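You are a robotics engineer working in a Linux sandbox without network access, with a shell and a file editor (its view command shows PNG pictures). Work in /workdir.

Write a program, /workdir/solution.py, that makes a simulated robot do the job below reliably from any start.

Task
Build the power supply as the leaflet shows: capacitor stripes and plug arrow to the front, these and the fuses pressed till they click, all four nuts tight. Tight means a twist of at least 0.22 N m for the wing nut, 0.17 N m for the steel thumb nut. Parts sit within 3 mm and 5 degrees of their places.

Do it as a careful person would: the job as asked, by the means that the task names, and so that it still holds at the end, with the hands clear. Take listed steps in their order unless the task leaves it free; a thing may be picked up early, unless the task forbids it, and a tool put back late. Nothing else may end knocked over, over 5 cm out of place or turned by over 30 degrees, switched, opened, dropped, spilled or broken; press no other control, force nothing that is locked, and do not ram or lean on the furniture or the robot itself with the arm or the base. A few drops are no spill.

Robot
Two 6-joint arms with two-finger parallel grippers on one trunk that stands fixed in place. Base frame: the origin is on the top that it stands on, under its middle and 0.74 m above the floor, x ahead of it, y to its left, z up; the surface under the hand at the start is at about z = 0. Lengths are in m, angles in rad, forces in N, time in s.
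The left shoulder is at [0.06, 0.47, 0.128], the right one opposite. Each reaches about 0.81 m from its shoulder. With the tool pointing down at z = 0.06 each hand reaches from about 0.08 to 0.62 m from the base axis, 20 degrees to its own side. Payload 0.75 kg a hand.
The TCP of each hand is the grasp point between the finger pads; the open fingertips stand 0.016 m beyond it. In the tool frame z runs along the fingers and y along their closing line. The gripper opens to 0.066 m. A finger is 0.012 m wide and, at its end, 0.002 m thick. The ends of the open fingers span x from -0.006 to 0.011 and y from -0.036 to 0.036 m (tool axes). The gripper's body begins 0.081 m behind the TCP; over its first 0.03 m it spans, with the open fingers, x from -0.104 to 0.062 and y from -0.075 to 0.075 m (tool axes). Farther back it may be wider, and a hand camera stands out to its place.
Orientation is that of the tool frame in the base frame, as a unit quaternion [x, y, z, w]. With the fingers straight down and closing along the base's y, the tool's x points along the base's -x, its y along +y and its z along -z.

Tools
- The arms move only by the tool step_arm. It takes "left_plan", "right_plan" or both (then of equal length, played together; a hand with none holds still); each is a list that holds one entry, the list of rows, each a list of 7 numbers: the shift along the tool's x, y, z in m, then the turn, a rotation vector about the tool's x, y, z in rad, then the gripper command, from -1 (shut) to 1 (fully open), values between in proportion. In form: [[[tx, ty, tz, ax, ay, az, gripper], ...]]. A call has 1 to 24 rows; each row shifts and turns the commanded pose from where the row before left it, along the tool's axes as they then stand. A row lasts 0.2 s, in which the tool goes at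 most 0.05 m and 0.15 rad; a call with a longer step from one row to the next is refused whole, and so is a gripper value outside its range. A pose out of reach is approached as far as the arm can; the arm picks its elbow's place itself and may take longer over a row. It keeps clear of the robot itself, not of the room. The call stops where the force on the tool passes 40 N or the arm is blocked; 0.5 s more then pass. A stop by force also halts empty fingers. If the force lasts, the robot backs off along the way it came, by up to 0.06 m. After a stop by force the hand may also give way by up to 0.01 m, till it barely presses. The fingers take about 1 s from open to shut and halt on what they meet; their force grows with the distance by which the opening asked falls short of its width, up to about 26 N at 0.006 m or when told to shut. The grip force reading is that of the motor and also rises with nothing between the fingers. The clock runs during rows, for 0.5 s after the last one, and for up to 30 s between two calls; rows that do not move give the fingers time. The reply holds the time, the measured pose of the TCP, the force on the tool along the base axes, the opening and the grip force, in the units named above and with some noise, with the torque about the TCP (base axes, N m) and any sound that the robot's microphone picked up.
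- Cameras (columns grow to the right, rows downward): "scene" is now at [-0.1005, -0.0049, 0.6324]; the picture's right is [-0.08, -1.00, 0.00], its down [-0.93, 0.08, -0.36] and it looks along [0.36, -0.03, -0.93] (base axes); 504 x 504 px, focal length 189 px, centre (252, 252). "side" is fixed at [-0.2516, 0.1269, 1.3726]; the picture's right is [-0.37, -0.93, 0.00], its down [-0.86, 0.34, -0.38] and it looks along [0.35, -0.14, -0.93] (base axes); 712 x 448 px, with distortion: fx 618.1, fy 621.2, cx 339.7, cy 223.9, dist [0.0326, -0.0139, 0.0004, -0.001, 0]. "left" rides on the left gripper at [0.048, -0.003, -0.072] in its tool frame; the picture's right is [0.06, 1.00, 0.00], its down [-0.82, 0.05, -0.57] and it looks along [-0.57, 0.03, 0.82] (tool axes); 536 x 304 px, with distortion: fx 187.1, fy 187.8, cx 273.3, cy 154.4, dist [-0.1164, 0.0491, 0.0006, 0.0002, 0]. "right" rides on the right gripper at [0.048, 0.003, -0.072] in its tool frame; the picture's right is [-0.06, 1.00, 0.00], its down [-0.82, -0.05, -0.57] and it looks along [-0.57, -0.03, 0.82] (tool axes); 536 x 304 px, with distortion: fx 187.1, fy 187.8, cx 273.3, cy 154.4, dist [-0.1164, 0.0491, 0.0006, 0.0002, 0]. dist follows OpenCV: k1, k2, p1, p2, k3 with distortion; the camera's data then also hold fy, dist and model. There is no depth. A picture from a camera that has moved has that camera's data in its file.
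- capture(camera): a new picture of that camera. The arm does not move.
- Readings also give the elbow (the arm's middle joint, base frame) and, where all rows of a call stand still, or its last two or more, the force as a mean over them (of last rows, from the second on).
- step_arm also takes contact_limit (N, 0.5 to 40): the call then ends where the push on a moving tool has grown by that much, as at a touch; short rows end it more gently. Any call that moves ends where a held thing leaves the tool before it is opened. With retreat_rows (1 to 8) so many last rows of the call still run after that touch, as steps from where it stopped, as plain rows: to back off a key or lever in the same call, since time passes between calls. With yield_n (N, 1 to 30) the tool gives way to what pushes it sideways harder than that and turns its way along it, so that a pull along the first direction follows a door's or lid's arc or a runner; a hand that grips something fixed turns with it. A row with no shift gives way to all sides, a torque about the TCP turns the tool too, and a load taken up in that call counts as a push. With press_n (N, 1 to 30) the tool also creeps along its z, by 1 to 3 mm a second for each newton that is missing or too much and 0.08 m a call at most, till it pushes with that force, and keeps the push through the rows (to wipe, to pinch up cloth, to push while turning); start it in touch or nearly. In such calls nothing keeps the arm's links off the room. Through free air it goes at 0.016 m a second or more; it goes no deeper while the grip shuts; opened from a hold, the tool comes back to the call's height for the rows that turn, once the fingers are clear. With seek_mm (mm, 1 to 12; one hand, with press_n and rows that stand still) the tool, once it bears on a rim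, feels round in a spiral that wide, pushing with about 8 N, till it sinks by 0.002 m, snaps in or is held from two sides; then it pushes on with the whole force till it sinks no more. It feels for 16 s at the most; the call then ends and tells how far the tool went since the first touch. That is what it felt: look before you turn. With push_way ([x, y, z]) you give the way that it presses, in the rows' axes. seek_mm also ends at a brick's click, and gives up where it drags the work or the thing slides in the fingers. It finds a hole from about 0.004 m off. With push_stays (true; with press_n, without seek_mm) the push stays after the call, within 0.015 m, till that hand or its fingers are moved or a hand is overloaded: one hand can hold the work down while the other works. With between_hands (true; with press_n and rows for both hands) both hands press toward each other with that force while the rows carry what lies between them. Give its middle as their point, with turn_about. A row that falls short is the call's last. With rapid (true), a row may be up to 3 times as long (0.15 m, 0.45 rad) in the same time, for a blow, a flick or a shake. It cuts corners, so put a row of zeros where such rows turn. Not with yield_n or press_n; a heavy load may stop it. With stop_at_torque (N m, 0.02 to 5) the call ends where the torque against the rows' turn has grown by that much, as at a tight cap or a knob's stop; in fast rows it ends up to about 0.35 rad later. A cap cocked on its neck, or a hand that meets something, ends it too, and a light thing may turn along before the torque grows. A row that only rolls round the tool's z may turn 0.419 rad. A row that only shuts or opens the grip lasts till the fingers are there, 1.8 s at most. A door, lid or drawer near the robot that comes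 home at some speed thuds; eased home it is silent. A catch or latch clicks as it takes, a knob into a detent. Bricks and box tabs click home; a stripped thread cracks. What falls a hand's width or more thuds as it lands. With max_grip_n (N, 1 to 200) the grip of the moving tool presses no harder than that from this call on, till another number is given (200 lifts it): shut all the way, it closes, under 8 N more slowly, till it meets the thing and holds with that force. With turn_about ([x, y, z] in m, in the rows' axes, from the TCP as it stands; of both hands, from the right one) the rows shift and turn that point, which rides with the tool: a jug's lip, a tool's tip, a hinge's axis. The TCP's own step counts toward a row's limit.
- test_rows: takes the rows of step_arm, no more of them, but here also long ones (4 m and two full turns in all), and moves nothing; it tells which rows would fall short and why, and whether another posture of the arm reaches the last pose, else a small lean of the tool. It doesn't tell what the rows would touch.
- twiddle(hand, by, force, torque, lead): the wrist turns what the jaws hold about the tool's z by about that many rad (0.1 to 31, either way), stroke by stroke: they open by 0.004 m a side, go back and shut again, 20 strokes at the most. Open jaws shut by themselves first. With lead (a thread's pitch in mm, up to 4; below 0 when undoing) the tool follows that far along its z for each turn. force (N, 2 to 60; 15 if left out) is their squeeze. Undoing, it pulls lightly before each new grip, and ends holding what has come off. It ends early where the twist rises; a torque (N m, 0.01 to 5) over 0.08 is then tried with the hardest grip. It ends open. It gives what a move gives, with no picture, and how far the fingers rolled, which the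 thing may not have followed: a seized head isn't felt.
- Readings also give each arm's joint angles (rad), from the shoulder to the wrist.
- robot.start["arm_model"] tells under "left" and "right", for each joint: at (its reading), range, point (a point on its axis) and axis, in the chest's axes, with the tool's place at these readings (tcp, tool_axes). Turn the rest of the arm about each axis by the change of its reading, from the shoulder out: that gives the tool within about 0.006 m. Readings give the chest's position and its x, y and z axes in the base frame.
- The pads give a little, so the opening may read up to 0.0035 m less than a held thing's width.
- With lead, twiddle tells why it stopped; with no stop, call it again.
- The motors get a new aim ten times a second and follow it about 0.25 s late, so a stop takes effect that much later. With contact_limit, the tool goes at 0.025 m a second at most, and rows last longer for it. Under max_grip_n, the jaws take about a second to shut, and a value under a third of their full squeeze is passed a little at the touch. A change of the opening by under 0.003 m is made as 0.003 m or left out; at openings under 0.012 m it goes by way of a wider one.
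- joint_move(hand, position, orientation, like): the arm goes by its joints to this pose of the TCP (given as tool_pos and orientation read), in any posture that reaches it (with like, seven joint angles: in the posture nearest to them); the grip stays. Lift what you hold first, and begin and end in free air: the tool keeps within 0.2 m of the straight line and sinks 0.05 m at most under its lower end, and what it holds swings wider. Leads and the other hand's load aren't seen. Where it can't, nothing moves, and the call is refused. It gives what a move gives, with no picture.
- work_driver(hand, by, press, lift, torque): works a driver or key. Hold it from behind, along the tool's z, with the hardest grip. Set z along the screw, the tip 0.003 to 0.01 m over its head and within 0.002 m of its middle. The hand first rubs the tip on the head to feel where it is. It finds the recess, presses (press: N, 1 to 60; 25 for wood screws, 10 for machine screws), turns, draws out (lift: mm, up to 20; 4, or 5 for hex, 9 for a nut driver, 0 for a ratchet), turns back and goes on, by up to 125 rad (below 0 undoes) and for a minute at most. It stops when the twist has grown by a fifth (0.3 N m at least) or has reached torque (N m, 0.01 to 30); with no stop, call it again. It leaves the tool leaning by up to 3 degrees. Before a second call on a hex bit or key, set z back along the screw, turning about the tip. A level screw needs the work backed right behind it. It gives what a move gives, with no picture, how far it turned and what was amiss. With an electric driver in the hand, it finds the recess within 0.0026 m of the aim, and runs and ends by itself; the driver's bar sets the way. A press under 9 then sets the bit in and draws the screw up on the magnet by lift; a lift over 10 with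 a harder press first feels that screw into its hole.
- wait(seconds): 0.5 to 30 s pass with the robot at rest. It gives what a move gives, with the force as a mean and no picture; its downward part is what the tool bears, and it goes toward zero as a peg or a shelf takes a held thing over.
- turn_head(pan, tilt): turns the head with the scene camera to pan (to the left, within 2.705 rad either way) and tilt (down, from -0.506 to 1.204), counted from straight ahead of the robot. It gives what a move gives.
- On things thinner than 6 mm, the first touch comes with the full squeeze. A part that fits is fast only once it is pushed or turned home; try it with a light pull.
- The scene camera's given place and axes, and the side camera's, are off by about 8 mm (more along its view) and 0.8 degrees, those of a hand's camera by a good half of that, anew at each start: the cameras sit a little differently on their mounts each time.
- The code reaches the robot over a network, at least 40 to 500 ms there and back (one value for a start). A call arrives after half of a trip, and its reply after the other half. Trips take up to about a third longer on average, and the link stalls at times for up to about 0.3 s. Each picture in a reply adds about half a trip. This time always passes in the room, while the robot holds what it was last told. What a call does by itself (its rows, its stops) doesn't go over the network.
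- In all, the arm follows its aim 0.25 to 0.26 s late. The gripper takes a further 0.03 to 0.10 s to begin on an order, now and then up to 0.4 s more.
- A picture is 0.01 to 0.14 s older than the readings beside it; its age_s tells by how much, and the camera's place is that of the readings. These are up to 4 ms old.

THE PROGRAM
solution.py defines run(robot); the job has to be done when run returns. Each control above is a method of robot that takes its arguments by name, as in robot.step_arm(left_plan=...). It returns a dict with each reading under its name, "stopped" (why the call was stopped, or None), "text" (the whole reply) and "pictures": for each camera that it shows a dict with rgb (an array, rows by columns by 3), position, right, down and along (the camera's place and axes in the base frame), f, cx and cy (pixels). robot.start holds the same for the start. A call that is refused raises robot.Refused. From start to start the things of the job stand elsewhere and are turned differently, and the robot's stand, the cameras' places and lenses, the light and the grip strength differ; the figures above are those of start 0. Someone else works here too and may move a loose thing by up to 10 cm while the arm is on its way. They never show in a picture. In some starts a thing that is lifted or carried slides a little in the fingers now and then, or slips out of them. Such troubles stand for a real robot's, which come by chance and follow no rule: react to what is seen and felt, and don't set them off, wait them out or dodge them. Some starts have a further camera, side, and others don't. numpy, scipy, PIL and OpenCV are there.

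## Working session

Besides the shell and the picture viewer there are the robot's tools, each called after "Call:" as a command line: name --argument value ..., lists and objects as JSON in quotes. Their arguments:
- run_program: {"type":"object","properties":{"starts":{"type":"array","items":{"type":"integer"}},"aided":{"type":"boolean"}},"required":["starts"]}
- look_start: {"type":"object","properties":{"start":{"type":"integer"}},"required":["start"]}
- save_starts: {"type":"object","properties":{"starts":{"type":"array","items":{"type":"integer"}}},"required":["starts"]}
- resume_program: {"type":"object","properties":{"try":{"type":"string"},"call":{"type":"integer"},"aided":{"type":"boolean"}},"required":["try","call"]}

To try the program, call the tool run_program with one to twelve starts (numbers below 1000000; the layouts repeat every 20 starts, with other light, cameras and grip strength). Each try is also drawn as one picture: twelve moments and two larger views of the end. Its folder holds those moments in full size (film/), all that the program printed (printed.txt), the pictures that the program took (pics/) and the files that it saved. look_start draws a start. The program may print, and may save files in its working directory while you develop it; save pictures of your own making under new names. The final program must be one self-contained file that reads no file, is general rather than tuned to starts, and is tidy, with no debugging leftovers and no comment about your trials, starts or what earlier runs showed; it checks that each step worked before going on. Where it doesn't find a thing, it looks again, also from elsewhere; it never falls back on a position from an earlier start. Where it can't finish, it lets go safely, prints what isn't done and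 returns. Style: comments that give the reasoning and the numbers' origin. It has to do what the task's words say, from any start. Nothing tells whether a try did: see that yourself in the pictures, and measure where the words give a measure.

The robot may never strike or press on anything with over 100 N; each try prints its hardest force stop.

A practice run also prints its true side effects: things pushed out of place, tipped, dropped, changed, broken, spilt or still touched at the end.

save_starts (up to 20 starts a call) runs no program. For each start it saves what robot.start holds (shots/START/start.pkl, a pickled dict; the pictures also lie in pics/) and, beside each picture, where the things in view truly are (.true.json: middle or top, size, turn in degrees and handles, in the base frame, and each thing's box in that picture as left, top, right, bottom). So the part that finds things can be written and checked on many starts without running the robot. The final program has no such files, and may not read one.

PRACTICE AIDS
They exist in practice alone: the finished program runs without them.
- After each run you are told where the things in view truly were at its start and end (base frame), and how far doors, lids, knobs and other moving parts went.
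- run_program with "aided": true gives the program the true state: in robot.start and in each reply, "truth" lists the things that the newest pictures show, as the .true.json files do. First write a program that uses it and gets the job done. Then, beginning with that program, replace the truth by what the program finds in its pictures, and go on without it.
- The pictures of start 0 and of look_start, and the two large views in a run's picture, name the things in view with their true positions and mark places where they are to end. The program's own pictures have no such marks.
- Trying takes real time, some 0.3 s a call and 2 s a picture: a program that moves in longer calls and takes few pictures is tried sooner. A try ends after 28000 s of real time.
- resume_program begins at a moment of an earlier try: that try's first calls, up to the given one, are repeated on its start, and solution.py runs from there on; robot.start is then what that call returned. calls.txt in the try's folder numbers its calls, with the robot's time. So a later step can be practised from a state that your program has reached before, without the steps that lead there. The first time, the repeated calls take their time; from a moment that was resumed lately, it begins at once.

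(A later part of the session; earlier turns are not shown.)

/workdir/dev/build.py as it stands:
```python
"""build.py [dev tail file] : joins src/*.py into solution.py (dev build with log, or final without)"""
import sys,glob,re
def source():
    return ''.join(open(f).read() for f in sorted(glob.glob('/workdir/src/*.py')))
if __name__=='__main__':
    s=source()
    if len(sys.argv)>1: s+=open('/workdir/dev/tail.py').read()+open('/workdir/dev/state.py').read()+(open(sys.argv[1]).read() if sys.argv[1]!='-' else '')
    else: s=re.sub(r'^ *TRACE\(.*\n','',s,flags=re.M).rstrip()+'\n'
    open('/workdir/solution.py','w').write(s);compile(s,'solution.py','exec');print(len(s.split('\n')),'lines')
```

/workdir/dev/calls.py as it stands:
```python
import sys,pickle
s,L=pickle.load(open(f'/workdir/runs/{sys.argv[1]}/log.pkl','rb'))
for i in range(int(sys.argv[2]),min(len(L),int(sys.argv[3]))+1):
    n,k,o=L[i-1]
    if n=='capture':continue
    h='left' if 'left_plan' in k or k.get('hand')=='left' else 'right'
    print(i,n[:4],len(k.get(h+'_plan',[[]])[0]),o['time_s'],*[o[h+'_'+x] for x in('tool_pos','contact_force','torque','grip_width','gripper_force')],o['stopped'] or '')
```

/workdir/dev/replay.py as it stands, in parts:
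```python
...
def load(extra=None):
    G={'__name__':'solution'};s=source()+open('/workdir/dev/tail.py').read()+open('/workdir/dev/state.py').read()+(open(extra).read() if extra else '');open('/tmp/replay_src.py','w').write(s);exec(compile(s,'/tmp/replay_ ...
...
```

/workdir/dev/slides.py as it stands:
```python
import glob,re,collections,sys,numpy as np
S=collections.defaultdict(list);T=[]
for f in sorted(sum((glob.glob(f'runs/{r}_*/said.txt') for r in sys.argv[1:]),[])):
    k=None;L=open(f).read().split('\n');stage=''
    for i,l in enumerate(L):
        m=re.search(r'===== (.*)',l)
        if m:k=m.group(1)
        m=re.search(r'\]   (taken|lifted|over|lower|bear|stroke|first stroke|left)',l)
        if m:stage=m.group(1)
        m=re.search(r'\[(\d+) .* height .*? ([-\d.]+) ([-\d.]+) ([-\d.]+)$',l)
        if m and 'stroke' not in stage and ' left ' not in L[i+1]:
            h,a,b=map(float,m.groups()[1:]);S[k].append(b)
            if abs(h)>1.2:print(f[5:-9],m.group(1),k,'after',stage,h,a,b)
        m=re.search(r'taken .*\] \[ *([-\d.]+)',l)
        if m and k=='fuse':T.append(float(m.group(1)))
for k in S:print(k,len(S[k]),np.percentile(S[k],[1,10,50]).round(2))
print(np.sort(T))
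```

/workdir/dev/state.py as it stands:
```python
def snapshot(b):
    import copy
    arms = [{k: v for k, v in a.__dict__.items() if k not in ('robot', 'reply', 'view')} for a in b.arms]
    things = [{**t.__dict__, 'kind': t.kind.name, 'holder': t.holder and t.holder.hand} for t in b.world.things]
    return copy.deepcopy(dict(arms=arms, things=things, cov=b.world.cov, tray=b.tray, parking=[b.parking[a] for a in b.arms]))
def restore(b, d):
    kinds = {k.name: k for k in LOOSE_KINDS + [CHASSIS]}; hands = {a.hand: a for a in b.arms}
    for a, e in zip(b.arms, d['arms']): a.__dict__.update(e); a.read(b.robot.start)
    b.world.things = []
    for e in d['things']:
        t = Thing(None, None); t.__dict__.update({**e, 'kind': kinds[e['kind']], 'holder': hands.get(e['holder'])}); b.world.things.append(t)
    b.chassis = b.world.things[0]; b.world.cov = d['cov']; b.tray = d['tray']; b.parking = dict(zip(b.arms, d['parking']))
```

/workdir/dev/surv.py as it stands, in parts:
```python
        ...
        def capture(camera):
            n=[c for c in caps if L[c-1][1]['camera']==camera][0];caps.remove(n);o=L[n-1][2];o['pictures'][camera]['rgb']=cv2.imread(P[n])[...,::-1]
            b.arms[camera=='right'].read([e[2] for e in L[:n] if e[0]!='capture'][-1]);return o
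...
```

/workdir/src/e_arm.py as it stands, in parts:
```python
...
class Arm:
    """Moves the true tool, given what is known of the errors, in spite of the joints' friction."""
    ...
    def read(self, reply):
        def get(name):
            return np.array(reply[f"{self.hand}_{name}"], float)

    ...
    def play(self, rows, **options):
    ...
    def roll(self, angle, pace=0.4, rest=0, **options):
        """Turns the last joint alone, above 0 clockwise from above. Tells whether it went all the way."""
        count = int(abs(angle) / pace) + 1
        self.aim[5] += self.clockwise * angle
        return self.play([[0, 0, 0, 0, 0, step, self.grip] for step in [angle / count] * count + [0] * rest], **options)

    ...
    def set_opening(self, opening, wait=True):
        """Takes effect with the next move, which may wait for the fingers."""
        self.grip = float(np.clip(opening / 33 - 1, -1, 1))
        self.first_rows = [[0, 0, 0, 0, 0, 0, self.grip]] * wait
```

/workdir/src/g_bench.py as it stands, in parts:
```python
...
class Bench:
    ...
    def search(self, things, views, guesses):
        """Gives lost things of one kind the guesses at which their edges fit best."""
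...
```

```bash
cd /workdir && python3 dev/calls.py 021_start64 586 617 | cut -c1-130; sed -n '/^\[592/,/^\[601/p' runs/021_start64/said.txt | grep approach; python3 - <<'EOF'
import glob,re,collections
C=collections.Counter()
for f in sorted(glob.glob('runs/019_*/said.txt')+glob.glob('runs/02[01]_*/said.txt')+glob.glob('runs/015_*/said.txt')):
    S=open(f).read().split('\n');k=None;left=False
    for i,l in enumerate(S):
        m=re.search(r'===== (.*)',l)
        if m:k=m.group(1);left=False
        if ' left ' in l:left=True
        if ' taken ' in l:left=False
        if 'heard: snap' in l:
            w=S[i+1].split();C[(k,'tips' if left else 'held',w[2],w[3])]+=1
for k in sorted(C):print(k,C[k])
EOF
```

```text
586 step 11 1013.8 [0.3185, -0.1074, 0.0499] [1.8, 2.3, -1.1] [-0.05, -0.08, -0.01] 0.0228 33.2 
587 step 12 1017.2 [0.3162, -0.1076, 0.0498] [-0.9, -1.6, -0.9] [-0.01, -0.03, 0.0] 0.0327 0.0 
588 step 2 1018.6 [0.316, -0.1074, 0.0498] [-1.8, -1.5, 0.5] [0.2, 0.02, -0.01] 0.0228 32.7 
589 step 11 1022.9 [0.3184, -0.1076, 0.05] [1.3, 0.4, 0.9] [-0.08, -0.05, 0.03] 0.0228 33.0 
590 step 12 1026.4 [0.3165, -0.1071, 0.0499] [1.1, 2.4, 0.3] [-0.04, 0.05, -0.03] 0.0327 0.1 
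591 step 2 1027.8 [0.3167, -0.1071, 0.0499] [0.4, 0.8, -0.3] [0.1, -0.11, 0.03] 0.0228 32.6 
592 step 11 1031.8 [0.3178, -0.1071, 0.0499] [1.8, 1.0, -0.2] [-0.04, -0.06, 0.03] 0.0228 33.0 
593 step 12 1035.2 [0.3167, -0.1076, 0.0499] [0.7, 0.0, -0.9] [-0.04, 0.02, 0.0] 0.0327 0.0 
594 step 2 1036.6 [0.3162, -0.1073, 0.0499] [0.9, 0.2, -0.5] [0.26, 0.18, 0.02] 0.0228 32.4 
595 step 11 1039.0 [0.3168, -0.1073, 0.0499] [-0.3, 0.4, 0.0] [-0.09, -0.03, -0.19] 0.0218 33.3 stopped in row 8 (right hand): the
597 step 2 1040.8 [0.3175, -0.1071, 0.05] [-0.3, 0.2, 1.1] [-0.1, 0.11, 0.01] 0.0327 0.1 
598 step 6 1042.9 [0.3182, -0.1037, 0.0475] [0.9, 1.3, 2.2] [-0.08, 0.1, 0.0] 0.0327 0.0 
600 step 2 1045.0 [0.3181, -0.1047, 0.0459] [1.1, 0.2, 1.0] [-0.1, 0.19, -0.03] 0.0221 33.3 
601 step 2 1046.1 [0.3181, -0.1049, 0.0459] [-0.6, -2.4, 2.4] [0.05, 0.12, 0.18] 0.0221 32.5 
602 step 2 1047.3 [0.3181, -0.1051, 0.0459] [0.1, -1.3, 0.8] [0.03, -0.1, 0.2] 0.0221 32.9 
603 step 2 1048.6 [0.3183, -0.1053, 0.0461] [-0.4, -2.1, -2.2] [0.13, 0.11, 0.22] 0.0221 32.9 
604 step 2 1049.7 [0.3183, -0.1054, 0.0461] [-0.2, -1.0, 0.8] [-0.17, 0.08, 0.23] 0.0221 32.8 
605 step 2 1050.9 [0.3185, -0.1055, 0.0461] [-0.8, -1.2, 2.7] [-0.18, -0.01, 0.29] 0.0221 33.4 
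606 step 1 1052.0 [0.3185, -0.1055, 0.0461] [-0.1, -0.6, 1.0] [-0.16, -0.03, 0.23] 0.0221 33.1 
607 step 2 1053.2 [0.3185, -0.1055, 0.0461] [-0.5, -3.5, 0.7] [0.23, 0.16, 0.26] 0.0221 32.8 
608 step 2 1054.4 [0.3186, -0.1056, 0.0462] [1.4, -1.6, 1.8] [-0.17, 0.01, 0.3] 0.0221 33.4 
609 step 1 1055.4 [0.3186, -0.1056, 0.0462] [0.4, -1.0, 1.0] [-0.22, -0.01, 0.26] 0.0221 33.2 
610 step 1 1056.4 [0.3186, -0.1056, 0.0462] [0.0, -1.8, 0.4] [-0.21, 0.05, 0.24] 0.0221 32.9 
611 step 2 1057.6 [0.3187, -0.1057, 0.0461] [0.4, -1.7, -1.2] [-0.27, 0.09, 0.32] 0.0221 33.4 
612 step 1 1058.6 [0.3187, -0.1057, 0.0461] [-0.5, -0.3, -0.1] [-0.22, 0.09, 0.19] 0.0221 32.3 
613 step 2 1059.8 [0.3188, -0.1057, 0.0462] [0.0, -2.1, 0.9] [-0.1, 0.02, 0.37] 0.0221 33.2 
614 step 1 1060.8 [0.3188, -0.1057, 0.0462] [0.0, -2.2, -0.2] [-0.21, 0.03, 0.34] 0.0221 32.2 
615 step 1 1061.8 [0.3188, -0.1057, 0.0462] [0.1, -1.4, -0.2] [-0.2, 0.01, 0.31] 0.0221 33.1 
616 step 8 1064.4 [0.3192, -0.1053, 0.0752] [0.0, 0.0, -2.5] [0.08, -0.05, -0.03] 0.033 0.2 
[593 1035s]   approach 0 [-0.54  0.8  -0.6 ]
[597 1041s]   approach 0 [ 3.24 -0.24 -0.69]
[599 1043s]   approach 1 [-0.17  0.59  1.75]
('capacitor', 'held', 'bear', '10') 18
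('capacitor', 'held', 'bear', '15') 29
('capacitor', 'held', 'bear', '20') 33
('capacitor', 'held', 'bear', '25') 7
('capacitor', 'tips', 'bear', '23') 2
('capacitor', 'tips', 'bear', '30') 1
('fuse', 'held', 'bear', '12') 60
('fuse', 'held', 'left', 'True') 1
('fuse', 'tips', 'bear', '16') 23
('fuse', 'tips', 'bear', '22') 1
('fuse', 'tips', 'bear', '23') 4
('fuse', 'tips', 'bear', '30') 1
('plug', 'held', 'bear', '15') 18
('plug', 'held', 'bear', '20') 20
('plug', 'held', 'bear', '25') 7
```

```bash
cd /workdir && cat > dev/tight2.py <<'EOF'
"""tight2.py RUNPREFIX..: unusual tightenings"""
import glob,re,sys,pickle,collections,numpy as np
A=collections.defaultdict(list)
for d in sorted(sum((glob.glob(f'runs/{r}_*') for r in sys.argv[1:]),[])):
    s,L=pickle.load(open(d+'/log.pkl','rb'))
    for sec in open(d+'/said.txt').read().split('===== ')[1:]:
        k=sec.split('\n')[0];T=[l for l in sec.split('\n') if ' tighten ' in l]
        if not T:continue
        h='left' if 'wing' in k else 'right';n=int(re.match(r'\[(\d+)',T[-1])[1])
        m=re.search(r'tighten (\S+) \[(.*?)\] (\S+) \[(.*?)\]',T[-1]);p=[float(x) for x in m[4].split()]
        f=np.mean([L[j][2][h+'_contact_force'] for j in range(n-3,n) if L[j][0]=='step_arm'],0)
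        turned=float(re.findall(r' stroke ([\d.]+) False',sec)[0])
        A[k].append((d[5:],len(T),float(m[3]),*p,*f,turned))
for k in A:
    a=np.array([r[1:] for r in A[k]]);print(k,len(a),'steps opening x y z fx fy fz turned');print(np.percentile(a,[0,5,50,95,100],axis=0).round(1))
    for r in A[k]:
        if abs(r[5]-19.5)>1.7 or abs(r[9]-38.2)>.8 or r[1]>(14 if 'wing' in k else 7) or np.hypot(r[6],r[7])>9:print('  ',r[0],np.round(r[1:],1).tolist())
EOF
python3 -c "
import numpy as np,sys;np.set_printoptions(suppress=True,linewidth=150);sys.argv=['','019','020','021'];exec(open('dev/tight2.py').read())"
```

```text
wing nut 69 steps opening x y z fx fy fz turned
[[ 3.  12.5 -0.9 -0.4 16.2 -2.9 -2.9 -6.6 37.7]
 [ 4.  12.6  1.4 -0.3 16.6 -2.3 -1.7 -5.4 37.8]
 [ 7.  12.8  2.3  0.1 18.4 -0.9  0.5 -0.3 38.2]
 [11.  13.   2.9  0.5 20.   0.3  3.   4.9 38.5]
 [13.  13.   3.2  0.6 20.6  1.   3.8  6.  38.5]]
   019_start40 [5.0, 12.8, 2.0, 0.5, 16.2, -1.1, -0.7, -0.2, 38.3]
   019_start43 [5.0, 12.7, 2.7, 0.0, 16.7, 0.1, -0.5, -0.5, 38.4]
   019_start44 [4.0, 12.7, 1.7, 0.6, 17.2, -0.5, 0.1, 0.5, 38.5]
   019_start45 [12.0, 12.7, 2.3, -0.1, 17.6, -1.0, 1.4, 0.5, 38.0]
   019_start49 [4.0, 12.8, 2.3, 0.2, 16.3, -0.7, -1.3, 2.5, 38.4]
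   019_start49 [11.0, 12.8, 2.4, 0.0, 17.5, -0.3, -1.1, -1.2, 37.8]
   020_start52 [4.0, 12.6, 2.7, 0.4, 17.3, -0.9, 1.2, -0.2, 38.4]
   020_start54 [10.0, 12.6, 2.1, 0.4, 16.9, -1.7, 0.9, 2.3, 37.9]
   020_start54 [9.0, 13.0, 2.7, -0.0, 17.8, -0.9, 0.9, -1.6, 38.2]
   020_start56 [10.0, 12.9, 1.7, 0.1, 17.7, -0.9, 0.8, -0.1, 37.9]
   020_start60 [5.0, 12.7, 2.7, -0.1, 17.8, -0.8, -0.4, -2.5, 38.5]
   020_start61 [5.0, 13.0, 1.8, 0.2, 17.6, -0.8, -1.2, -3.8, 38.3]
   020_start63 [5.0, 13.0, 1.9, 0.3, 17.2, -0.9, 0.3, -3.0, 38.4]
   021_start62 [9.0, 12.6, 2.4, -0.2, 16.5, -0.7, 0.2, 0.7, 38.3]
   021_start64 [12.0, 12.9, 2.3, 0.1, 17.4, -1.6, 1.1, 2.8, 38.0]
   021_start65 [6.0, 13.0, 1.9, 0.3, 17.8, -0.8, 1.6, -0.9, 38.4]
   021_start69 [9.0, 12.9, 1.2, 0.1, 17.6, 0.3, -0.6, 0.5, 37.9]
   021_start70 [9.0, 12.6, 2.3, -0.1, 17.7, -0.8, 1.8, -2.8, 38.1]
   021_start71 [10.0, 12.8, 2.4, 0.2, 17.5, -2.6, 2.3, -5.9, 37.9]
   021_start72 [5.0, 12.9, 1.1, 0.4, 17.7, 0.1, -2.9, -4.3, 38.4]
   021_start73 [5.0, 12.9, 2.4, 0.2, 16.3, -0.1, -0.3, -3.5, 38.4]
thumb nut 68 steps opening x y z fx fy fz turned
[[ 2.  21.7 -0.3 -0.6 15.4 -1.3 -4.4 -4.9 37.9]
 [ 2.  21.8  0.4 -0.3 17.1 -0.7 -2.8 -2.4 38.1]
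 [ 3.  22.1  2.4  0.1 19.1  0.3 -0.8 -0.4 38.3]
 [11.  22.3  4.   0.4 20.3  1.6  1.6  1.8 38.4]
 [17.  22.3  5.8  0.7 20.7  1.8  3.7  2.9 42.2]]
   019_start44 [3.0, 22.1, 1.6, 0.5, 17.6, -0.4, -1.1, -0.1, 38.4]
   019_start47 [11.0, 22.3, 5.8, -0.6, 19.3, 1.4, -1.9, 1.9, 38.3]
   019_start47 [4.0, 22.3, 1.9, 0.0, 17.6, 0.4, -1.0, -1.3, 38.1]
   020_start52 [4.0, 22.0, 2.7, 0.3, 16.5, 1.1, -0.4, -0.3, 38.3]
   020_start53 [12.0, 22.2, 4.1, -0.3, 20.3, 1.3, -0.1, -1.7, 38.4]
   020_start53 [16.0, 22.2, 2.4, -0.6, 18.5, 0.9, 1.6, -0.9, 38.4]
   020_start56 [5.0, 22.2, 2.7, -0.0, 15.4, 0.0, -1.4, 0.0, 38.2]
   020_start59 [3.0, 22.1, 2.8, 0.1, 17.7, 0.8, -0.3, 0.1, 38.3]
   020_start61 [11.0, 22.1, 4.6, -0.0, 18.0, 0.1, -4.2, 0.3, 38.3]
   020_start63 [17.0, 22.0, 2.5, -0.6, 19.2, 1.5, -0.4, -4.9, 38.2]
   021_start62 [4.0, 22.0, 3.0, -0.1, 17.1, -0.6, -2.1, -1.4, 37.9]
   021_start64 [9.0, 22.1, 1.1, 0.3, 16.4, 0.0, -1.9, 0.2, 42.2]
   021_start66 [4.0, 21.8, 0.4, 0.4, 17.1, 0.4, -0.1, 1.9, 38.3]
   021_start67 [3.0, 22.1, 1.8, 0.2, 17.7, -0.3, -3.1, -1.6, 38.2]
   021_start73 [2.0, 22.3, 4.4, 0.3, 20.2, -0.3, -0.6, -2.2, 39.1]
```

```bash
cd /workdir && cat > /tmp/t.py <<'EOF'
import glob,re,sys,numpy as np
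W={'wing nut':[], 'thumb nut':[]}
for d in sorted(glob.glob('runs/019_*')+glob.glob('runs/02[01]_*')):
    for sec in open(d+'/said.txt').read().split('===== ')[1:]:
        k=sec.split('\n')[0];T=[l for l in sec.split('\n') if ' tighten ' in l]
        if not T:continue
        M=[re.search(r'tighten (\S+) \[(.*?)\] (\S+) \[(.*?)\]',l) for l in T]
        R=[np.mean([float(x) for x in m[2].split()]) for m in M]
        idle=[float(x) for x in re.findall(r' stroke [\d.]+ True \[.*?\] (\S+)',sec)]
        W[k].append(R[-1]-np.mean(idle))
        if len(T)>(11 if 'wing' in k else 6):print(d[5:],k[:5],'idle %.2f'%np.mean(idle),'aim',sorted({m[1] for m in M}),' '.join(('%.2f'%r)[1:] for r in R),'|',' '.join(m[3][1:] for m in M))
for k in W:print(k,np.percentile(W[k],[0,5,50,95,100]).round(3))
EOF
python3 /tmp/t.py; cat runs/021_start64/calls.txt | tail -3
```

```text
019_start45 wing  idle 0.06 aim ['0.36'] .18 .19 .22 .15 .09 .11 .15 .28 .29 .30 .34 .41 | 2.5 2.5 2.7 2.7 2.7 2.7 2.5 2.5 2.7 2.7 2.7 2.7
019_start45 wing  idle 0.05 aim ['0.37'] .15 .18 .25 .17 .11 .11 .06 .12 .22 .33 .35 .36 .42 | 2.5 2.5 2.5 2.7 2.7 2.7 2.5 2.5 2.5 2.5 2.7 2.7 2.7
019_start47 thumb idle 0.02 aim ['0.28'] .18 .24 .26 .24 .20 .13 .09 .06 .13 .24 .31 | 2.0 2.0 2.6 2.6 2.9 2.9 2.9 2.6 2.3 2.0 2.3
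020_start53 thumb idle 0.03 aim ['0.28'] 0.04 .16 .27 .27 .27 .22 .23 .17 .09 .08 .25 .28 | 2.3 2.1 2.1 2.3 2.6 2.9 2.9 2.8 2.5 2.1 2.1 2.2
020_start53 thumb idle 0.03 aim ['0.25', '0.28'] .19 .27 .26 .26 .21 .16 .13 .01 .18 .24 .25 .23 .08 .22 .24 .30 | 2.1 2.2 2.5 2.8 2.9 2.9 2.6 2.1 1.9 2.1 2.1 2.3 0.3 2.1 2.1 2.2
020_start61 thumb idle 0.03 aim ['0.28'] .09 .26 .27 .25 .25 .13 .10 .03 .02 .16 .29 | 2.1 2.1 2.3 2.6 2.8 2.8 2.8 2.6 2.1 2.1 2.1
020_start63 thumb idle 0.04 aim ['0.26', '0.29'] 0.01 .14 .27 .27 .25 .24 .15 .10 .00 .16 .26 .26 .27 .06 .09 .21 .27 | 2.3 2.0 2.0 2.3 2.7 3.0 3.0 2.7 2.0 2.0 2.0 2.0 2.3 2.0 9.8 2.0 2.0
021_start64 wing  idle 0.04 aim ['0.36'] .15 .11 .08 .06 .02 .06 .18 .20 .30 .29 .33 .45 | 2.5 2.9 2.9 2.9 2.5 2.5 2.5 2.5 2.5 2.5 2.5 2.9
021_start64 thumb idle 0.04 aim ['0.29'] .18 .20 .22 .23 .26 .26 .27 .26 .34 | 2.1 2.1 2.1 2.1 2.1 2.1 2.1 2.1 2.1
wing nut [0.311 0.319 0.35  0.396 0.404]
thumb nut [0.233 0.252 0.28  0.342 0.349]
755 1264.0 s capture
756 1265.4 s step_arm
757 1268.8 s step_arm
```

```bash
cd /workdir && cat > /tmp/t.py <<'EOF'
import glob,re,sys,pickle,numpy as np
for d in sorted(glob.glob('runs/019_*')+glob.glob('runs/02[01]_*')):
    for sec in open(d+'/said.txt').read().split('===== ')[1:]:
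        k=sec.split('\n')[0];T=[l for l in sec.split('\n') if ' tighten ' in l]
        if not T:continue
        M=[re.search(r'tighten (\S+) \[(.*?)\] (\S+) \[(.*?)\]',l) for l in T]
        R=[np.mean([float(x) for x in m[2].split()]) for m in M];z=[float(m[4].split()[2]) for m in M]
        st=re.findall(r' stroke ([\d.]+) False \[(.*?)\] (\S+) (\S+) (\S+)',sec)[0]
        if z[-1]<(17.0 if 'wing' in k else 17.8) or d[5:8]=='021' and 'thumb' in k:print(d[5:],k[:5],st[0],st[1].split()[0],*st[2:],'z %.1f %.1f'%(z[0],z[-1]),' '.join(('%.2f'%r)[1:] for r in R),'|',' '.join(m[3][1:] for m in M))
s,L=pickle.load(open('runs/021_start64/log.pkl','rb'))
print([L[i][2]['right_joint angles'][6] for i in range(593,616) if L[i][0]=='step_arm'])
EOF
python3 /tmp/t.py
```

```text
019_start40 wing  38.33 -1.66 -0.07 12.6 13.0 z 16.2 16.2 .08 .03 .03 .32 .38 | 3.0 2.8 2.6 2.6 2.8
019_start43 wing  38.35 -1.24 -0.16 12.5 12.7 z 16.8 16.7 .07 .07 .07 .30 .43 | 2.7 2.7 2.5 2.6 2.7
019_start44 thumb 38.41 -0.74 -0.36 21.9 22.1 z 17.6 17.6 .02 .23 .33 | 2.1 2.1 2.1
019_start47 thumb 38.12 -1.86 -0.32 22.3 22.3 z 17.6 17.6 .06 .05 .25 .29 | 2.6 2.3 2.0 2.3
019_start49 wing  38.43 0.8 -0.19 12.5 12.8 z 16.4 16.3 .03 .10 .29 .40 | 2.8 2.5 2.5 2.8
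020_start52 thumb 38.33 -2.66 -0.34 22.0 22.0 z 16.5 16.5 .07 .04 .22 .31 | 2.3 2.0 2.0 2.0
020_start54 wing  37.89 -0.77 -0.04 12.6 12.6 z 16.9 16.9 .20 .21 .12 .12 .03 .11 .22 .29 .34 .37 | 2.6 2.6 3.0 3.0 2.6 2.6 2.6 2.6 2.6 2.6
020_start56 thumb 38.21 -2.17 -0.3 21.8 22.6 z 15.6 15.4 .12 .06 .06 .21 .33 | 2.6 2.2 2.2 1.8 2.2
020_start59 thumb 38.29 0.14 -0.33 21.8 22.1 z 17.6 17.7 .01 .25 .33 | 2.1 2.1 2.1
021_start62 wing  38.29 -0.86 -0.13 12.6 12.9 z 16.4 16.5 .10 .08 .02 .24 .30 .32 .32 .34 .38 | 2.9 2.6 2.6 2.6 2.6 2.6 2.6 2.6 2.6
021_start62 thumb 38.37 -0.64 -0.35 22.0 22.0 z 18.1 18.0 .01 .16 .29 | 2.0 2.0 2.0
021_start62 thumb 37.86 -1.38 -0.35 22.0 22.0 z 17.1 17.1 .07 .07 .24 .36 | 2.4 2.0 2.0 2.0
021_start64 thumb 38.33 -0.61 -0.27 21.8 21.8 z 18.7 18.7 .14 .25 .30 | 2.1 2.1 2.1
021_start64 thumb 42.18 -1.35 -0.19 22.8 21.8 z 16.1 16.4 .18 .20 .22 .23 .26 .26 .27 .26 .34 | 2.1 2.1 2.1 2.1 2.1 2.1 2.1 2.1 2.1
021_start65 thumb 38.27 -0.59 -0.24 22.1 22.1 z 18.3 18.5 .15 .31 | 2.0 2.0
021_start65 thumb 38.22 0.01 -0.34 21.8 22.3 z 17.9 17.9 .05 .06 .23 .28 | 2.5 2.1 2.1 2.3
021_start66 thumb 38.27 -0.29 -0.34 21.8 22.1 z 20.0 20.0 .05 .20 .33 | 2.1 2.1 2.1
021_start66 thumb 38.31 -1.21 -0.37 21.8 22.1 z 17.2 17.1 .09 .03 .17 .36 | 2.4 2.1 1.8 1.8
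021_start67 thumb 38.16 0.4 -0.31 22.5 21.9 z 19.3 19.3 .18 .25 .32 | 1.9 1.9 1.9
021_start67 thumb 38.17 0.93 -0.3 22.0 21.9 z 17.7 17.7 .09 .23 .32 | 2.0 2.0 2.1
021_start68 thumb 38.22 -0.24 -0.2 22.0 22.0 z 19.4 19.3 .21 .25 .27 .31 | 2.0 2.0 2.0 2.0
021_start68 thumb 38.27 -0.52 -0.29 22.0 22.0 z 19.5 19.6 .23 .28 .30 | 2.0 2.0 2.0
021_start69 thumb 38.28 -1.09 -0.3 21.8 21.8 z 19.3 19.5 .10 .26 .31 | 2.1 2.1 2.1
021_start69 thumb 38.37 -0.33 -0.36 21.8 22.1 z 18.4 18.5 .05 .24 .29 | 2.1 2.1 2.1
021_start70 thumb 38.23 -0.25 -0.21 21.8 21.8 z 19.8 19.9 .23 .24 .29 | 1.8 1.8 1.8
021_start70 thumb 38.36 -1.24 -0.39 21.8 21.8 z 19.0 18.9 .10 .14 .28 .38 | 2.2 1.8 1.8 2.2
021_start71 thumb 38.24 -0.39 -0.37 21.8 22.0 z 18.4 18.4 .08 .16 .30 | 2.1 2.0 2.1
021_start71 thumb 38.04 -0.68 -0.12 22.7 21.8 z 18.2 18.2 .26 .29 | 2.0 2.0
021_start72 thumb 38.28 -1.6 -0.32 22.0 22.0 z 20.1 20.1 .04 .15 .28 .36 | 2.4 2.0 2.0 2.0
021_start72 thumb 38.35 0.01 -0.38 22.0 22.0 z 20.2 20.2 .08 .13 .29 | 2.4 2.0 1.7
021_start73 wing  38.35 -0.17 -0.13 12.6 12.9 z 16.5 16.3 .04 .03 .21 .34 .40 | 2.9 2.7 2.7 2.7 2.9
021_start73 thumb 39.08 -7.25 -0.08 23.0 21.1 z 20.2 20.2 .24 .31 | 2.1 2.3
021_start73 thumb 38.27 -1.22 -0.22 22.8 22.1 z 18.2 18.3 .07 .25 .30 | 2.1 2.0 2.3
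021_start74 thumb 38.37 -0.49 -0.38 21.8 22.0 z 19.2 19.1 .13 .26 .33 | 2.0 2.0 2.0
021_start74 thumb 38.2 0.38 -0.15 22.4 22.0 z 18.4 18.4 .10 .28 | 2.0 2.0
[-2.794, -0.157, -0.18, -0.215, -0.213, -0.161, -0.087, -0.005, 0.068, 0.141, 0.145, 0.23, 0.3, 0.304, 0.307, 0.384, 0.391, 0.454, 0.459, 0.463, 0.456]
```

```bash
cd /workdir && cat > dev/exp_probe.py <<'EOF'

def experiment(robot):
    arm = Arm(robot, 'right')
    def yaw(tag):
        o = robot.capture(camera='right')
        t = [(t['centre'], t['yaw']) for t in o.get('truth', []) if 'thumb' in t['name']]
        print(tag, arm.told[:3, 3].round(1), round(arm.joints[5], 3), arm.opening, t)
    arm.grip = -1.0
    yaw('start')
    arm.set_opening(33)
    arm.play([[0, 0, -0.0035, 0, 0, 0, arm.grip]] * 3)
    arm.roll(-np.pi / 5)
    yaw('raised')
    arm.set_opening(0); arm.play([[0, 0, 0.002, 0, 0, 0, -1]])
    yaw('shut')
    for i in range(9):
        arm.roll(0.06, rest=1); r = [arm.torque[2]]
        for _ in range(3):
            arm.play([[0, 0, 0, 0, 0, 0, -1]]); r.append(arm.torque[2])
        yaw('twist %.3f' % np.mean(r))
        if np.mean(r) > 0.38: break
EOF
python3 dev/build.py dev/exp_probe.py; sed -n '613,617p' runs/021_start64/calls.txt
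```

```text
1893 lines
613 1059.8 s step_arm
614 1060.8 s step_arm
615 1061.8 s step_arm
616 1064.4 s step_arm
617 1064.6 s capture
```

Call:
resume_program --try "021_start64" --call 615 --aided true

```text
start 64: the program ran to its end; ended at 1109 s after 51 calls; force stops 0; side effects: psu nut is still touched; picture: runs/022_start64/film.png
truly, at the start (base frame, m): red rubber pad middle [0.327, 0.235, 0.016], turned -90.0 degrees; ring transformer middle [0.203, 0.24, 0.019], turned -90.0 degrees; clamp disc middle [0.32, 0.323, 0.016], turned -90.0 degrees; red rubber pad middle [0.327, 0.153, 0.016], turned -90.0 degrees; ring transformer middle [0.203, 0.153, 0.019], turned -90.0 degrees; clamp disc middle [0.21, 0.323, 0.016], turned -90.0 degrees; white spacer middle [0.28, -0.175, 0.012], turned -90.0 degrees; white spacer middle [0.235, -0.175, 0.012], turned -90.0 degrees; white spacer middle [0.28, -0.223, 0.012], turned -90.0 degrees; white spacer middle [0.235, -0.223, 0.012], turned -90.0 degrees; regulator board middle [0.307, -0.33, 0.031], turned -90.0 degrees; wing nut middle [0.268, 0.277, 0.014], turned -78.0 degrees; wing nut middle [0.268, 0.195, 0.014], turned -103.0 degrees; steel thumb nut middle [0.185, -0.173, 0.012], turned -90.0 degrees; steel thumb nut middle [0.185, -0.227, 0.012], turned -90.0 degrees; blue capacitor middle [0.337, -0.173, 0.025], turned -55.0 degrees
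truly, at the end (base frame, m): red rubber pad middle [0.302, 0.055, 0.015], turned -84.0 degrees; ring transformer middle [0.227, 0.056, 0.031], turned -91.0 degrees; clamp disc middle [0.228, 0.056, 0.046], turned -90.0 degrees; red rubber pad middle [0.228, 0.055, 0.015], turned -90.0 degrees; ring transformer middle [0.301, 0.055, 0.031], turned -44.0 degrees; clamp disc middle [0.301, 0.055, 0.046], turned -77.0 degrees; white spacer middle [0.212, -0.002, 0.021], turned -106.0 degrees; white spacer middle [0.211, -0.109, 0.021], turned -90.0 degrees; white spacer middle [0.318, -0.002, 0.021], turned -90.0 degrees; white spacer middle [0.318, -0.108, 0.021], turned -90.0 degrees; regulator board middle [0.265, -0.056, 0.044], turned -90.0 degrees; wing nut middle [0.302, 0.056, 0.056], turned 66.0 degrees; wing nut middle [0.228, 0.056, 0.056], turned -127.0 degrees; steel thumb nut middle [0.318, -0.108, 0.037], turned -154.0 degrees; steel thumb nut middle [0.212, -0.002, 0.037], turned 117.0 degrees; blue capacitor middle [0.336, -0.174, 0.025], turned -55.0 degrees
start [ 318.8 -105.6   46. ] 0.463 22.1 [([0.318, -0.108, 0.037], -150.0), ([0.212, -0.002, 0.037], 117.0)]
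raised [ 316.8 -105.3   50.7] -0.124 33.0 [([0.318, -0.108, 0.037], -150.0), ([0.212, -0.002, 0.037], 117.0)]
shut [ 317.5 -106.    50.9] -0.127 22.1 [([0.318, -0.108, 0.037], -150.0), ([0.212, -0.002, 0.037], 117.0)]
twist 0.363 [ 317.5 -106.    50.9] -0.105 22.1 [([0.318, -0.108, 0.037], -151.0), ([0.212, -0.002, 0.037], 117.0)]
twist 0.320 [ 317.6 -106.    50.9] -0.047 22.4 [([0.318, -0.108, 0.037], -152.0), ([0.212, -0.002, 0.037], 117.0)]
twist 0.295 [ 317.6 -106.    50.9] 0.019 22.4 [([0.318, -0.108, 0.037], -153.0), ([0.212, -0.002, 0.037], 117.0)]
twist 0.270 [ 317.6 -106.    50.9] 0.08 22.8 [([0.318, -0.108, 0.037], -154.0), ([0.212, -0.002, 0.037], 117.0)]
twist 0.245 [ 317.6 -106.    50.9] 0.141 22.8 [([0.318, -0.108, 0.037], -154.0), ([0.212, -0.002, 0.037], 117.0)]
twist 0.208 [ 317.7 -106.1   50.9] 0.202 22.8 [([0.318, -0.108, 0.037], -154.0), ([0.212, -0.002, 0.037], 117.0)]
twist 0.172 [ 317.7 -106.    50.9] 0.271 22.8 [([0.318, -0.108, 0.037], -154.0), ([0.212, -0.002, 0.037], 117.0)]
twist 0.098 [ 317.9 -106.    51. ] 0.337 22.4 [([0.318, -0.108, 0.037], -154.0), ([0.212, -0.002, 0.037], 117.0)]
twist 0.048 [ 317.9 -106.    51. ] 0.401 22.4 [([0.318, -0.108, 0.037], -154.0), ([0.212, -0.002, 0.037], 117.0)]
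end 51 1108.7 2
```

```bash
cd /workdir; grep -B7 -A9 MISHAP runs/021_start62/said.txt | cut -c1-150; grep -h "left the tool" -B12 runs/015_*/said.txt runs/019_*/said.txt runs/02[01]_*/said.txt | grep "=====" ; python3 dev/slides.py 020 021 | cut -c1-150
```

```text
[454 726s]   grip 0.0 [0. 0. 0.] 8.0 2.34
[456 730s]   confirm True 0.44
[456 730s]   approach 0 [  0.42  -1.74 -30.04]
[458 732s]   approach 1 [-0.3   0.1  -1.17]
[458 732s]   confirm True 0.32
[460 734s]   taken 22.7 [ 1.44  0.   19.8 ] [ 1.54 -0.19 19.79]
[461 737s]    >> stopped in row 8 (right hand): the held thing left the tool; the commanded pose is now the measured one
[461 737s] MISHAP the hand was stopped on its way (stopped in row 8 (right hand): the held thing left the tool; the commanded pose is now the measured
[462 739s] free hand 0.0
[471 752s] FIND thumb nut [ 189.77 -225.92   29.93] (array([ 189.75, -226.1 ,    5.25]), array([-0.  , -0.03,  0.  ]))
[471 752s]   grip 0.0 [0. 0. 0.] 8.0 2.33
[473 758s]   confirm True 0.42
[473 758s]   approach 0 [  0.42  -0.37 -29.89]
[475 760s]   approach 1 [-2.3   0.4   0.45]
[477 763s]   approach 2 [ 1.02  1.05 -0.29]
[477 763s]   confirm True 0.35
[479 765s]   taken 22.7 [-1.38  0.   18.52] [-1.04 -0.13 18.52]
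[419 744s] ===== board
[419 660s] ===== board
[454 726s] ===== thumb nut
020_start52 102 transformer after lifted -4.0 0.45 0.09
020_start55 128 transformer after lifted -2.0 0.49 0.18
020_start56 446 board after lifted -3.0 0.54 0.31
020_start56 620 fuse after lifted -1.5 0.37 0.22
021_start62 446 board after lifted -4.0 0.55 0.22
021_start65 446 board after taken -17.5 0.51 0.04
021_start65 656 capacitor after lifted -3.0 0.51 0.38
021_start70 443 board after lifted -6.0 0.54 0.2
pad 145 [0.39 0.42 0.47]
transformer 144 [0.27 0.43 0.48]
clamp disc 145 [0.37 0.41 0.48]
wing nut 144 [0.11 0.15 0.2 ]
spacer 277 [0.28 0.33 0.4 ]
board 70 [0.15 0.51 0.54]
thumb nut 138 [0.3  0.33 0.41]
fuse 162 [0.1  0.17 0.25]
capacitor 138 [0.47 0.51 0.55]
plug 73 [0.41 0.44 0.51]
[0.81 0.86 0.96 1.   1.06 1.07 1.07 1.08 1.1  1.11 1.11 1.16 1.24 1.24
 1.33 1.33 1.33 1.35 1.43 1.59 1.64 1.73 1.78 1.78 1.84 1.87 1.93 1.99
 2.02 2.06 2.09 2.21 2.26 2.27 2.33 2.36 2.38 2.39 2.5  2.54 2.59 2.63
 2.75 2.92 2.95 3.07 3.57]
```

```bash
cd /workdir && python3 dev/build.py && grep -n -i "trace\|pickle\|open(\|start [0-9]\|trial\|earlier run\|debug" solution.py; python3 -m pyflakes solution.py 2>&1 | head; awk 'length>120{print FILENAME": "FNR": "length}' solution.py; python3 - <<'EOF'
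import ast,re,collections
s=open('solution.py').read();t=ast.parse(s)
words=collections.Counter(re.findall(r'[A-Za-z_]\w*',re.sub(r'#.*','',s)))
for n in ast.walk(t):
    if isinstance(n,(ast.FunctionDef,ast.ClassDef)) and words[n.name]<2:print('unused def',n.name)
    if isinstance(n,ast.FunctionDef):
        st={x.id for x in ast.walk(n) if isinstance(x,ast.Name) and isinstance(x.ctx,ast.Store)}|{a.arg for a in n.args.args}
        ld={x.id for x in ast.walk(n) if isinstance(x,ast.Name) and isinstance(x.ctx,ast.Load)}
        u=st-ld-{'_','self'}
        if u:print('unused local',n.name,u)
for n in t.body:
    if isinstance(n,ast.Assign):
        for x in ast.walk(n.targets[0]):
            if isinstance(x,ast.Name) and words[x.id]<2:print('unused const',x.id)
st={x.attr for x in ast.walk(t) if isinstance(x,ast.Attribute) and isinstance(x.ctx,ast.Store)};ld={x.attr for x in ast.walk(t) if isinstance(x,ast.Attribute) and isinstance(x.ctx,ast.Load)}
print('unused attrs',st-ld)
EOF
```

```text
1802 lines
python3.13: No module named pyflakes
solution.py: 894: 121
solution.py: 996: 121
unused attrs set()
```

```bash
cd /workdir && for f in $(grep -l "left the tool" runs/0*/said.txt | grep -v "/01[678]_"); do echo $f; grep -m1 "left the tool" -B3 -A3 $f | cut -c1-140 | grep -v MISHAP; done; sed -n '/===== board/,/===== thumb/p' runs/021_start65/said.txt | cut -c1-120; sed -n '894p;996p' solution.py
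```

```text
runs/012_start2/said.txt
[158 221s] down board [-0.38  0.49  0.2 ]
[160 222s] shut 47.3 [ 1.5  -0.4  27.45] [0.65 0.71 2.93] 29.9
[162 224s] lifted False 47.9 [ 1.5   0.   27.45] [0. 0. 0.]
[163 225s]    >> stopped in row 1 (right hand): the held thing left the tool; the commanded pose is now the measured one
[165 228s] hold (False, 'slid') 0.0 [ 1.5   0.   27.45] [0. 0. 0.]
Traceback (most recent call last):
  File "solution.py", line 1187, in run
runs/015_start17/said.txt
[426 755s]   taken True 47.3 [-0.01  0.   27.99] [ 0.12 -0.06 27.96]
[428 758s]   height board 0.0 0.55 0.55
[428 758s]   lifted True 47.3 [ 0.06 -0.09 28.05] [ 0.06 -0.24 -0.1 ]
[430 763s]    >> stopped in row 8 (right hand): the held thing left the tool; the commanded pose is now the measured one
[431 765s] free hand 0.0
[441 780s] FIND board [ 281.81 -183.28   56.55] False
runs/019_start43/said.txt
[428 672s]   approach 3 [-0.33 -0.42 -0.48]
[428 672s]   confirm True 0.55
[430 674s]   taken 47.2 [ 2.19  0.   28.96] [ 2.18 -0.06 28.92]
[431 677s]    >> stopped in row 8 (right hand): the held thing left the tool; the commanded pose is now the measured one
[432 679s] free hand 0.0
[442 692s] FIND board [ 314.45 -330.98   39.95] (array([ 313.52, -329.74,   15.38]), array([-0.08, -0.06, -0.23]))
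runs/019_start46/said.txt
[198 334s]   over True [ 0.55  0.56 10.85]
[199 336s]   lower 0 [ 1.13 -0.38  6.07] [-0.  0.  0.] 
[200 337s]   lower 0 [ 0.43 -0.11  3.99] [ 1. -1.  1.] 
[202 342s]    >> stopped in row 11 (left hand): the held thing left the tool; the commanded pose is now the measured one
[202 342s]   first stroke False [-0.95 -0.06  1.16] 0.0 0.0 [ 1. -0. -0.]
[203 344s] free hand 0.0
runs/021_start62/said.txt
[458 732s]   approach 1 [-0.3   0.1  -1.17]
[458 732s]   confirm True 0.32
[460 734s]   taken 22.7 [ 1.44  0.   19.8 ] [ 1.54 -0.19 19.79]
[461 737s]    >> stopped in row 8 (right hand): the held thing left the tool; the commanded pose is now the measured one
[462 739s] free hand 0.0
[471 752s] FIND thumb nut [ 189.77 -225.92   29.93] (array([ 189.75, -226.1 ,    5.25]), array([-0.  , -0.03,  0.  ]))
[437 633s] ===== board
[437 633s]   grip 0.0 [0. 0. 0.] 15.98 2.22
[440 638s]   confirm True 0.56
[440 638s]   approach 0 [ -1.58   0.29 -38.12]
[442 640s]   approach 1 [0.72 0.03 0.12]
[442 640s]   confirm True 0.54
[444 642s]   taken 47.3 [ 0.38  0.   28.33] [ 0.44 -0.09 28.34]
[446 644s]   height board -17.5 0.51 0.04
[446 644s]   lifted 47.3 [ 0.69 -0.06 46.1 ] [ 0.02 -0.29  0.28]
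[449 650s]   height board 0.0 0.54 0.54
[451 652s]   height board -0.5 0.56 0.54
[451 652s]   over False [-0.14  0.21 13.09]
[452 653s]   lower 0 [ 0.34 -0.18  9.19] [-1. -1.  0.] 
[453 654s]   lower 0 [0.29 0.44 6.14] [1. 1. 1.] 
[454 656s]   lower 0 [-0.1  -0.75  2.74] [-0.  2.  0.] 
[455 657s]   lower 0 [-0.26 -0.69  0.33] [-0. -2.  5.] 
[457 659s]   left True 0.52 0.35 [-0.15 -0.68 -0.11]
[457 659s] ===== thumb nut
        guesses = np.random.default_rng(0).multivariate_normal(np.zeros(6), prior, int(min(6 * (blur / reach) ** 2, 50)))
            seen = (points - sign * widths * outward) @ relative[:, :3, :3].transpose(0, 2, 1) + relative[:, None, :3, 3]
```

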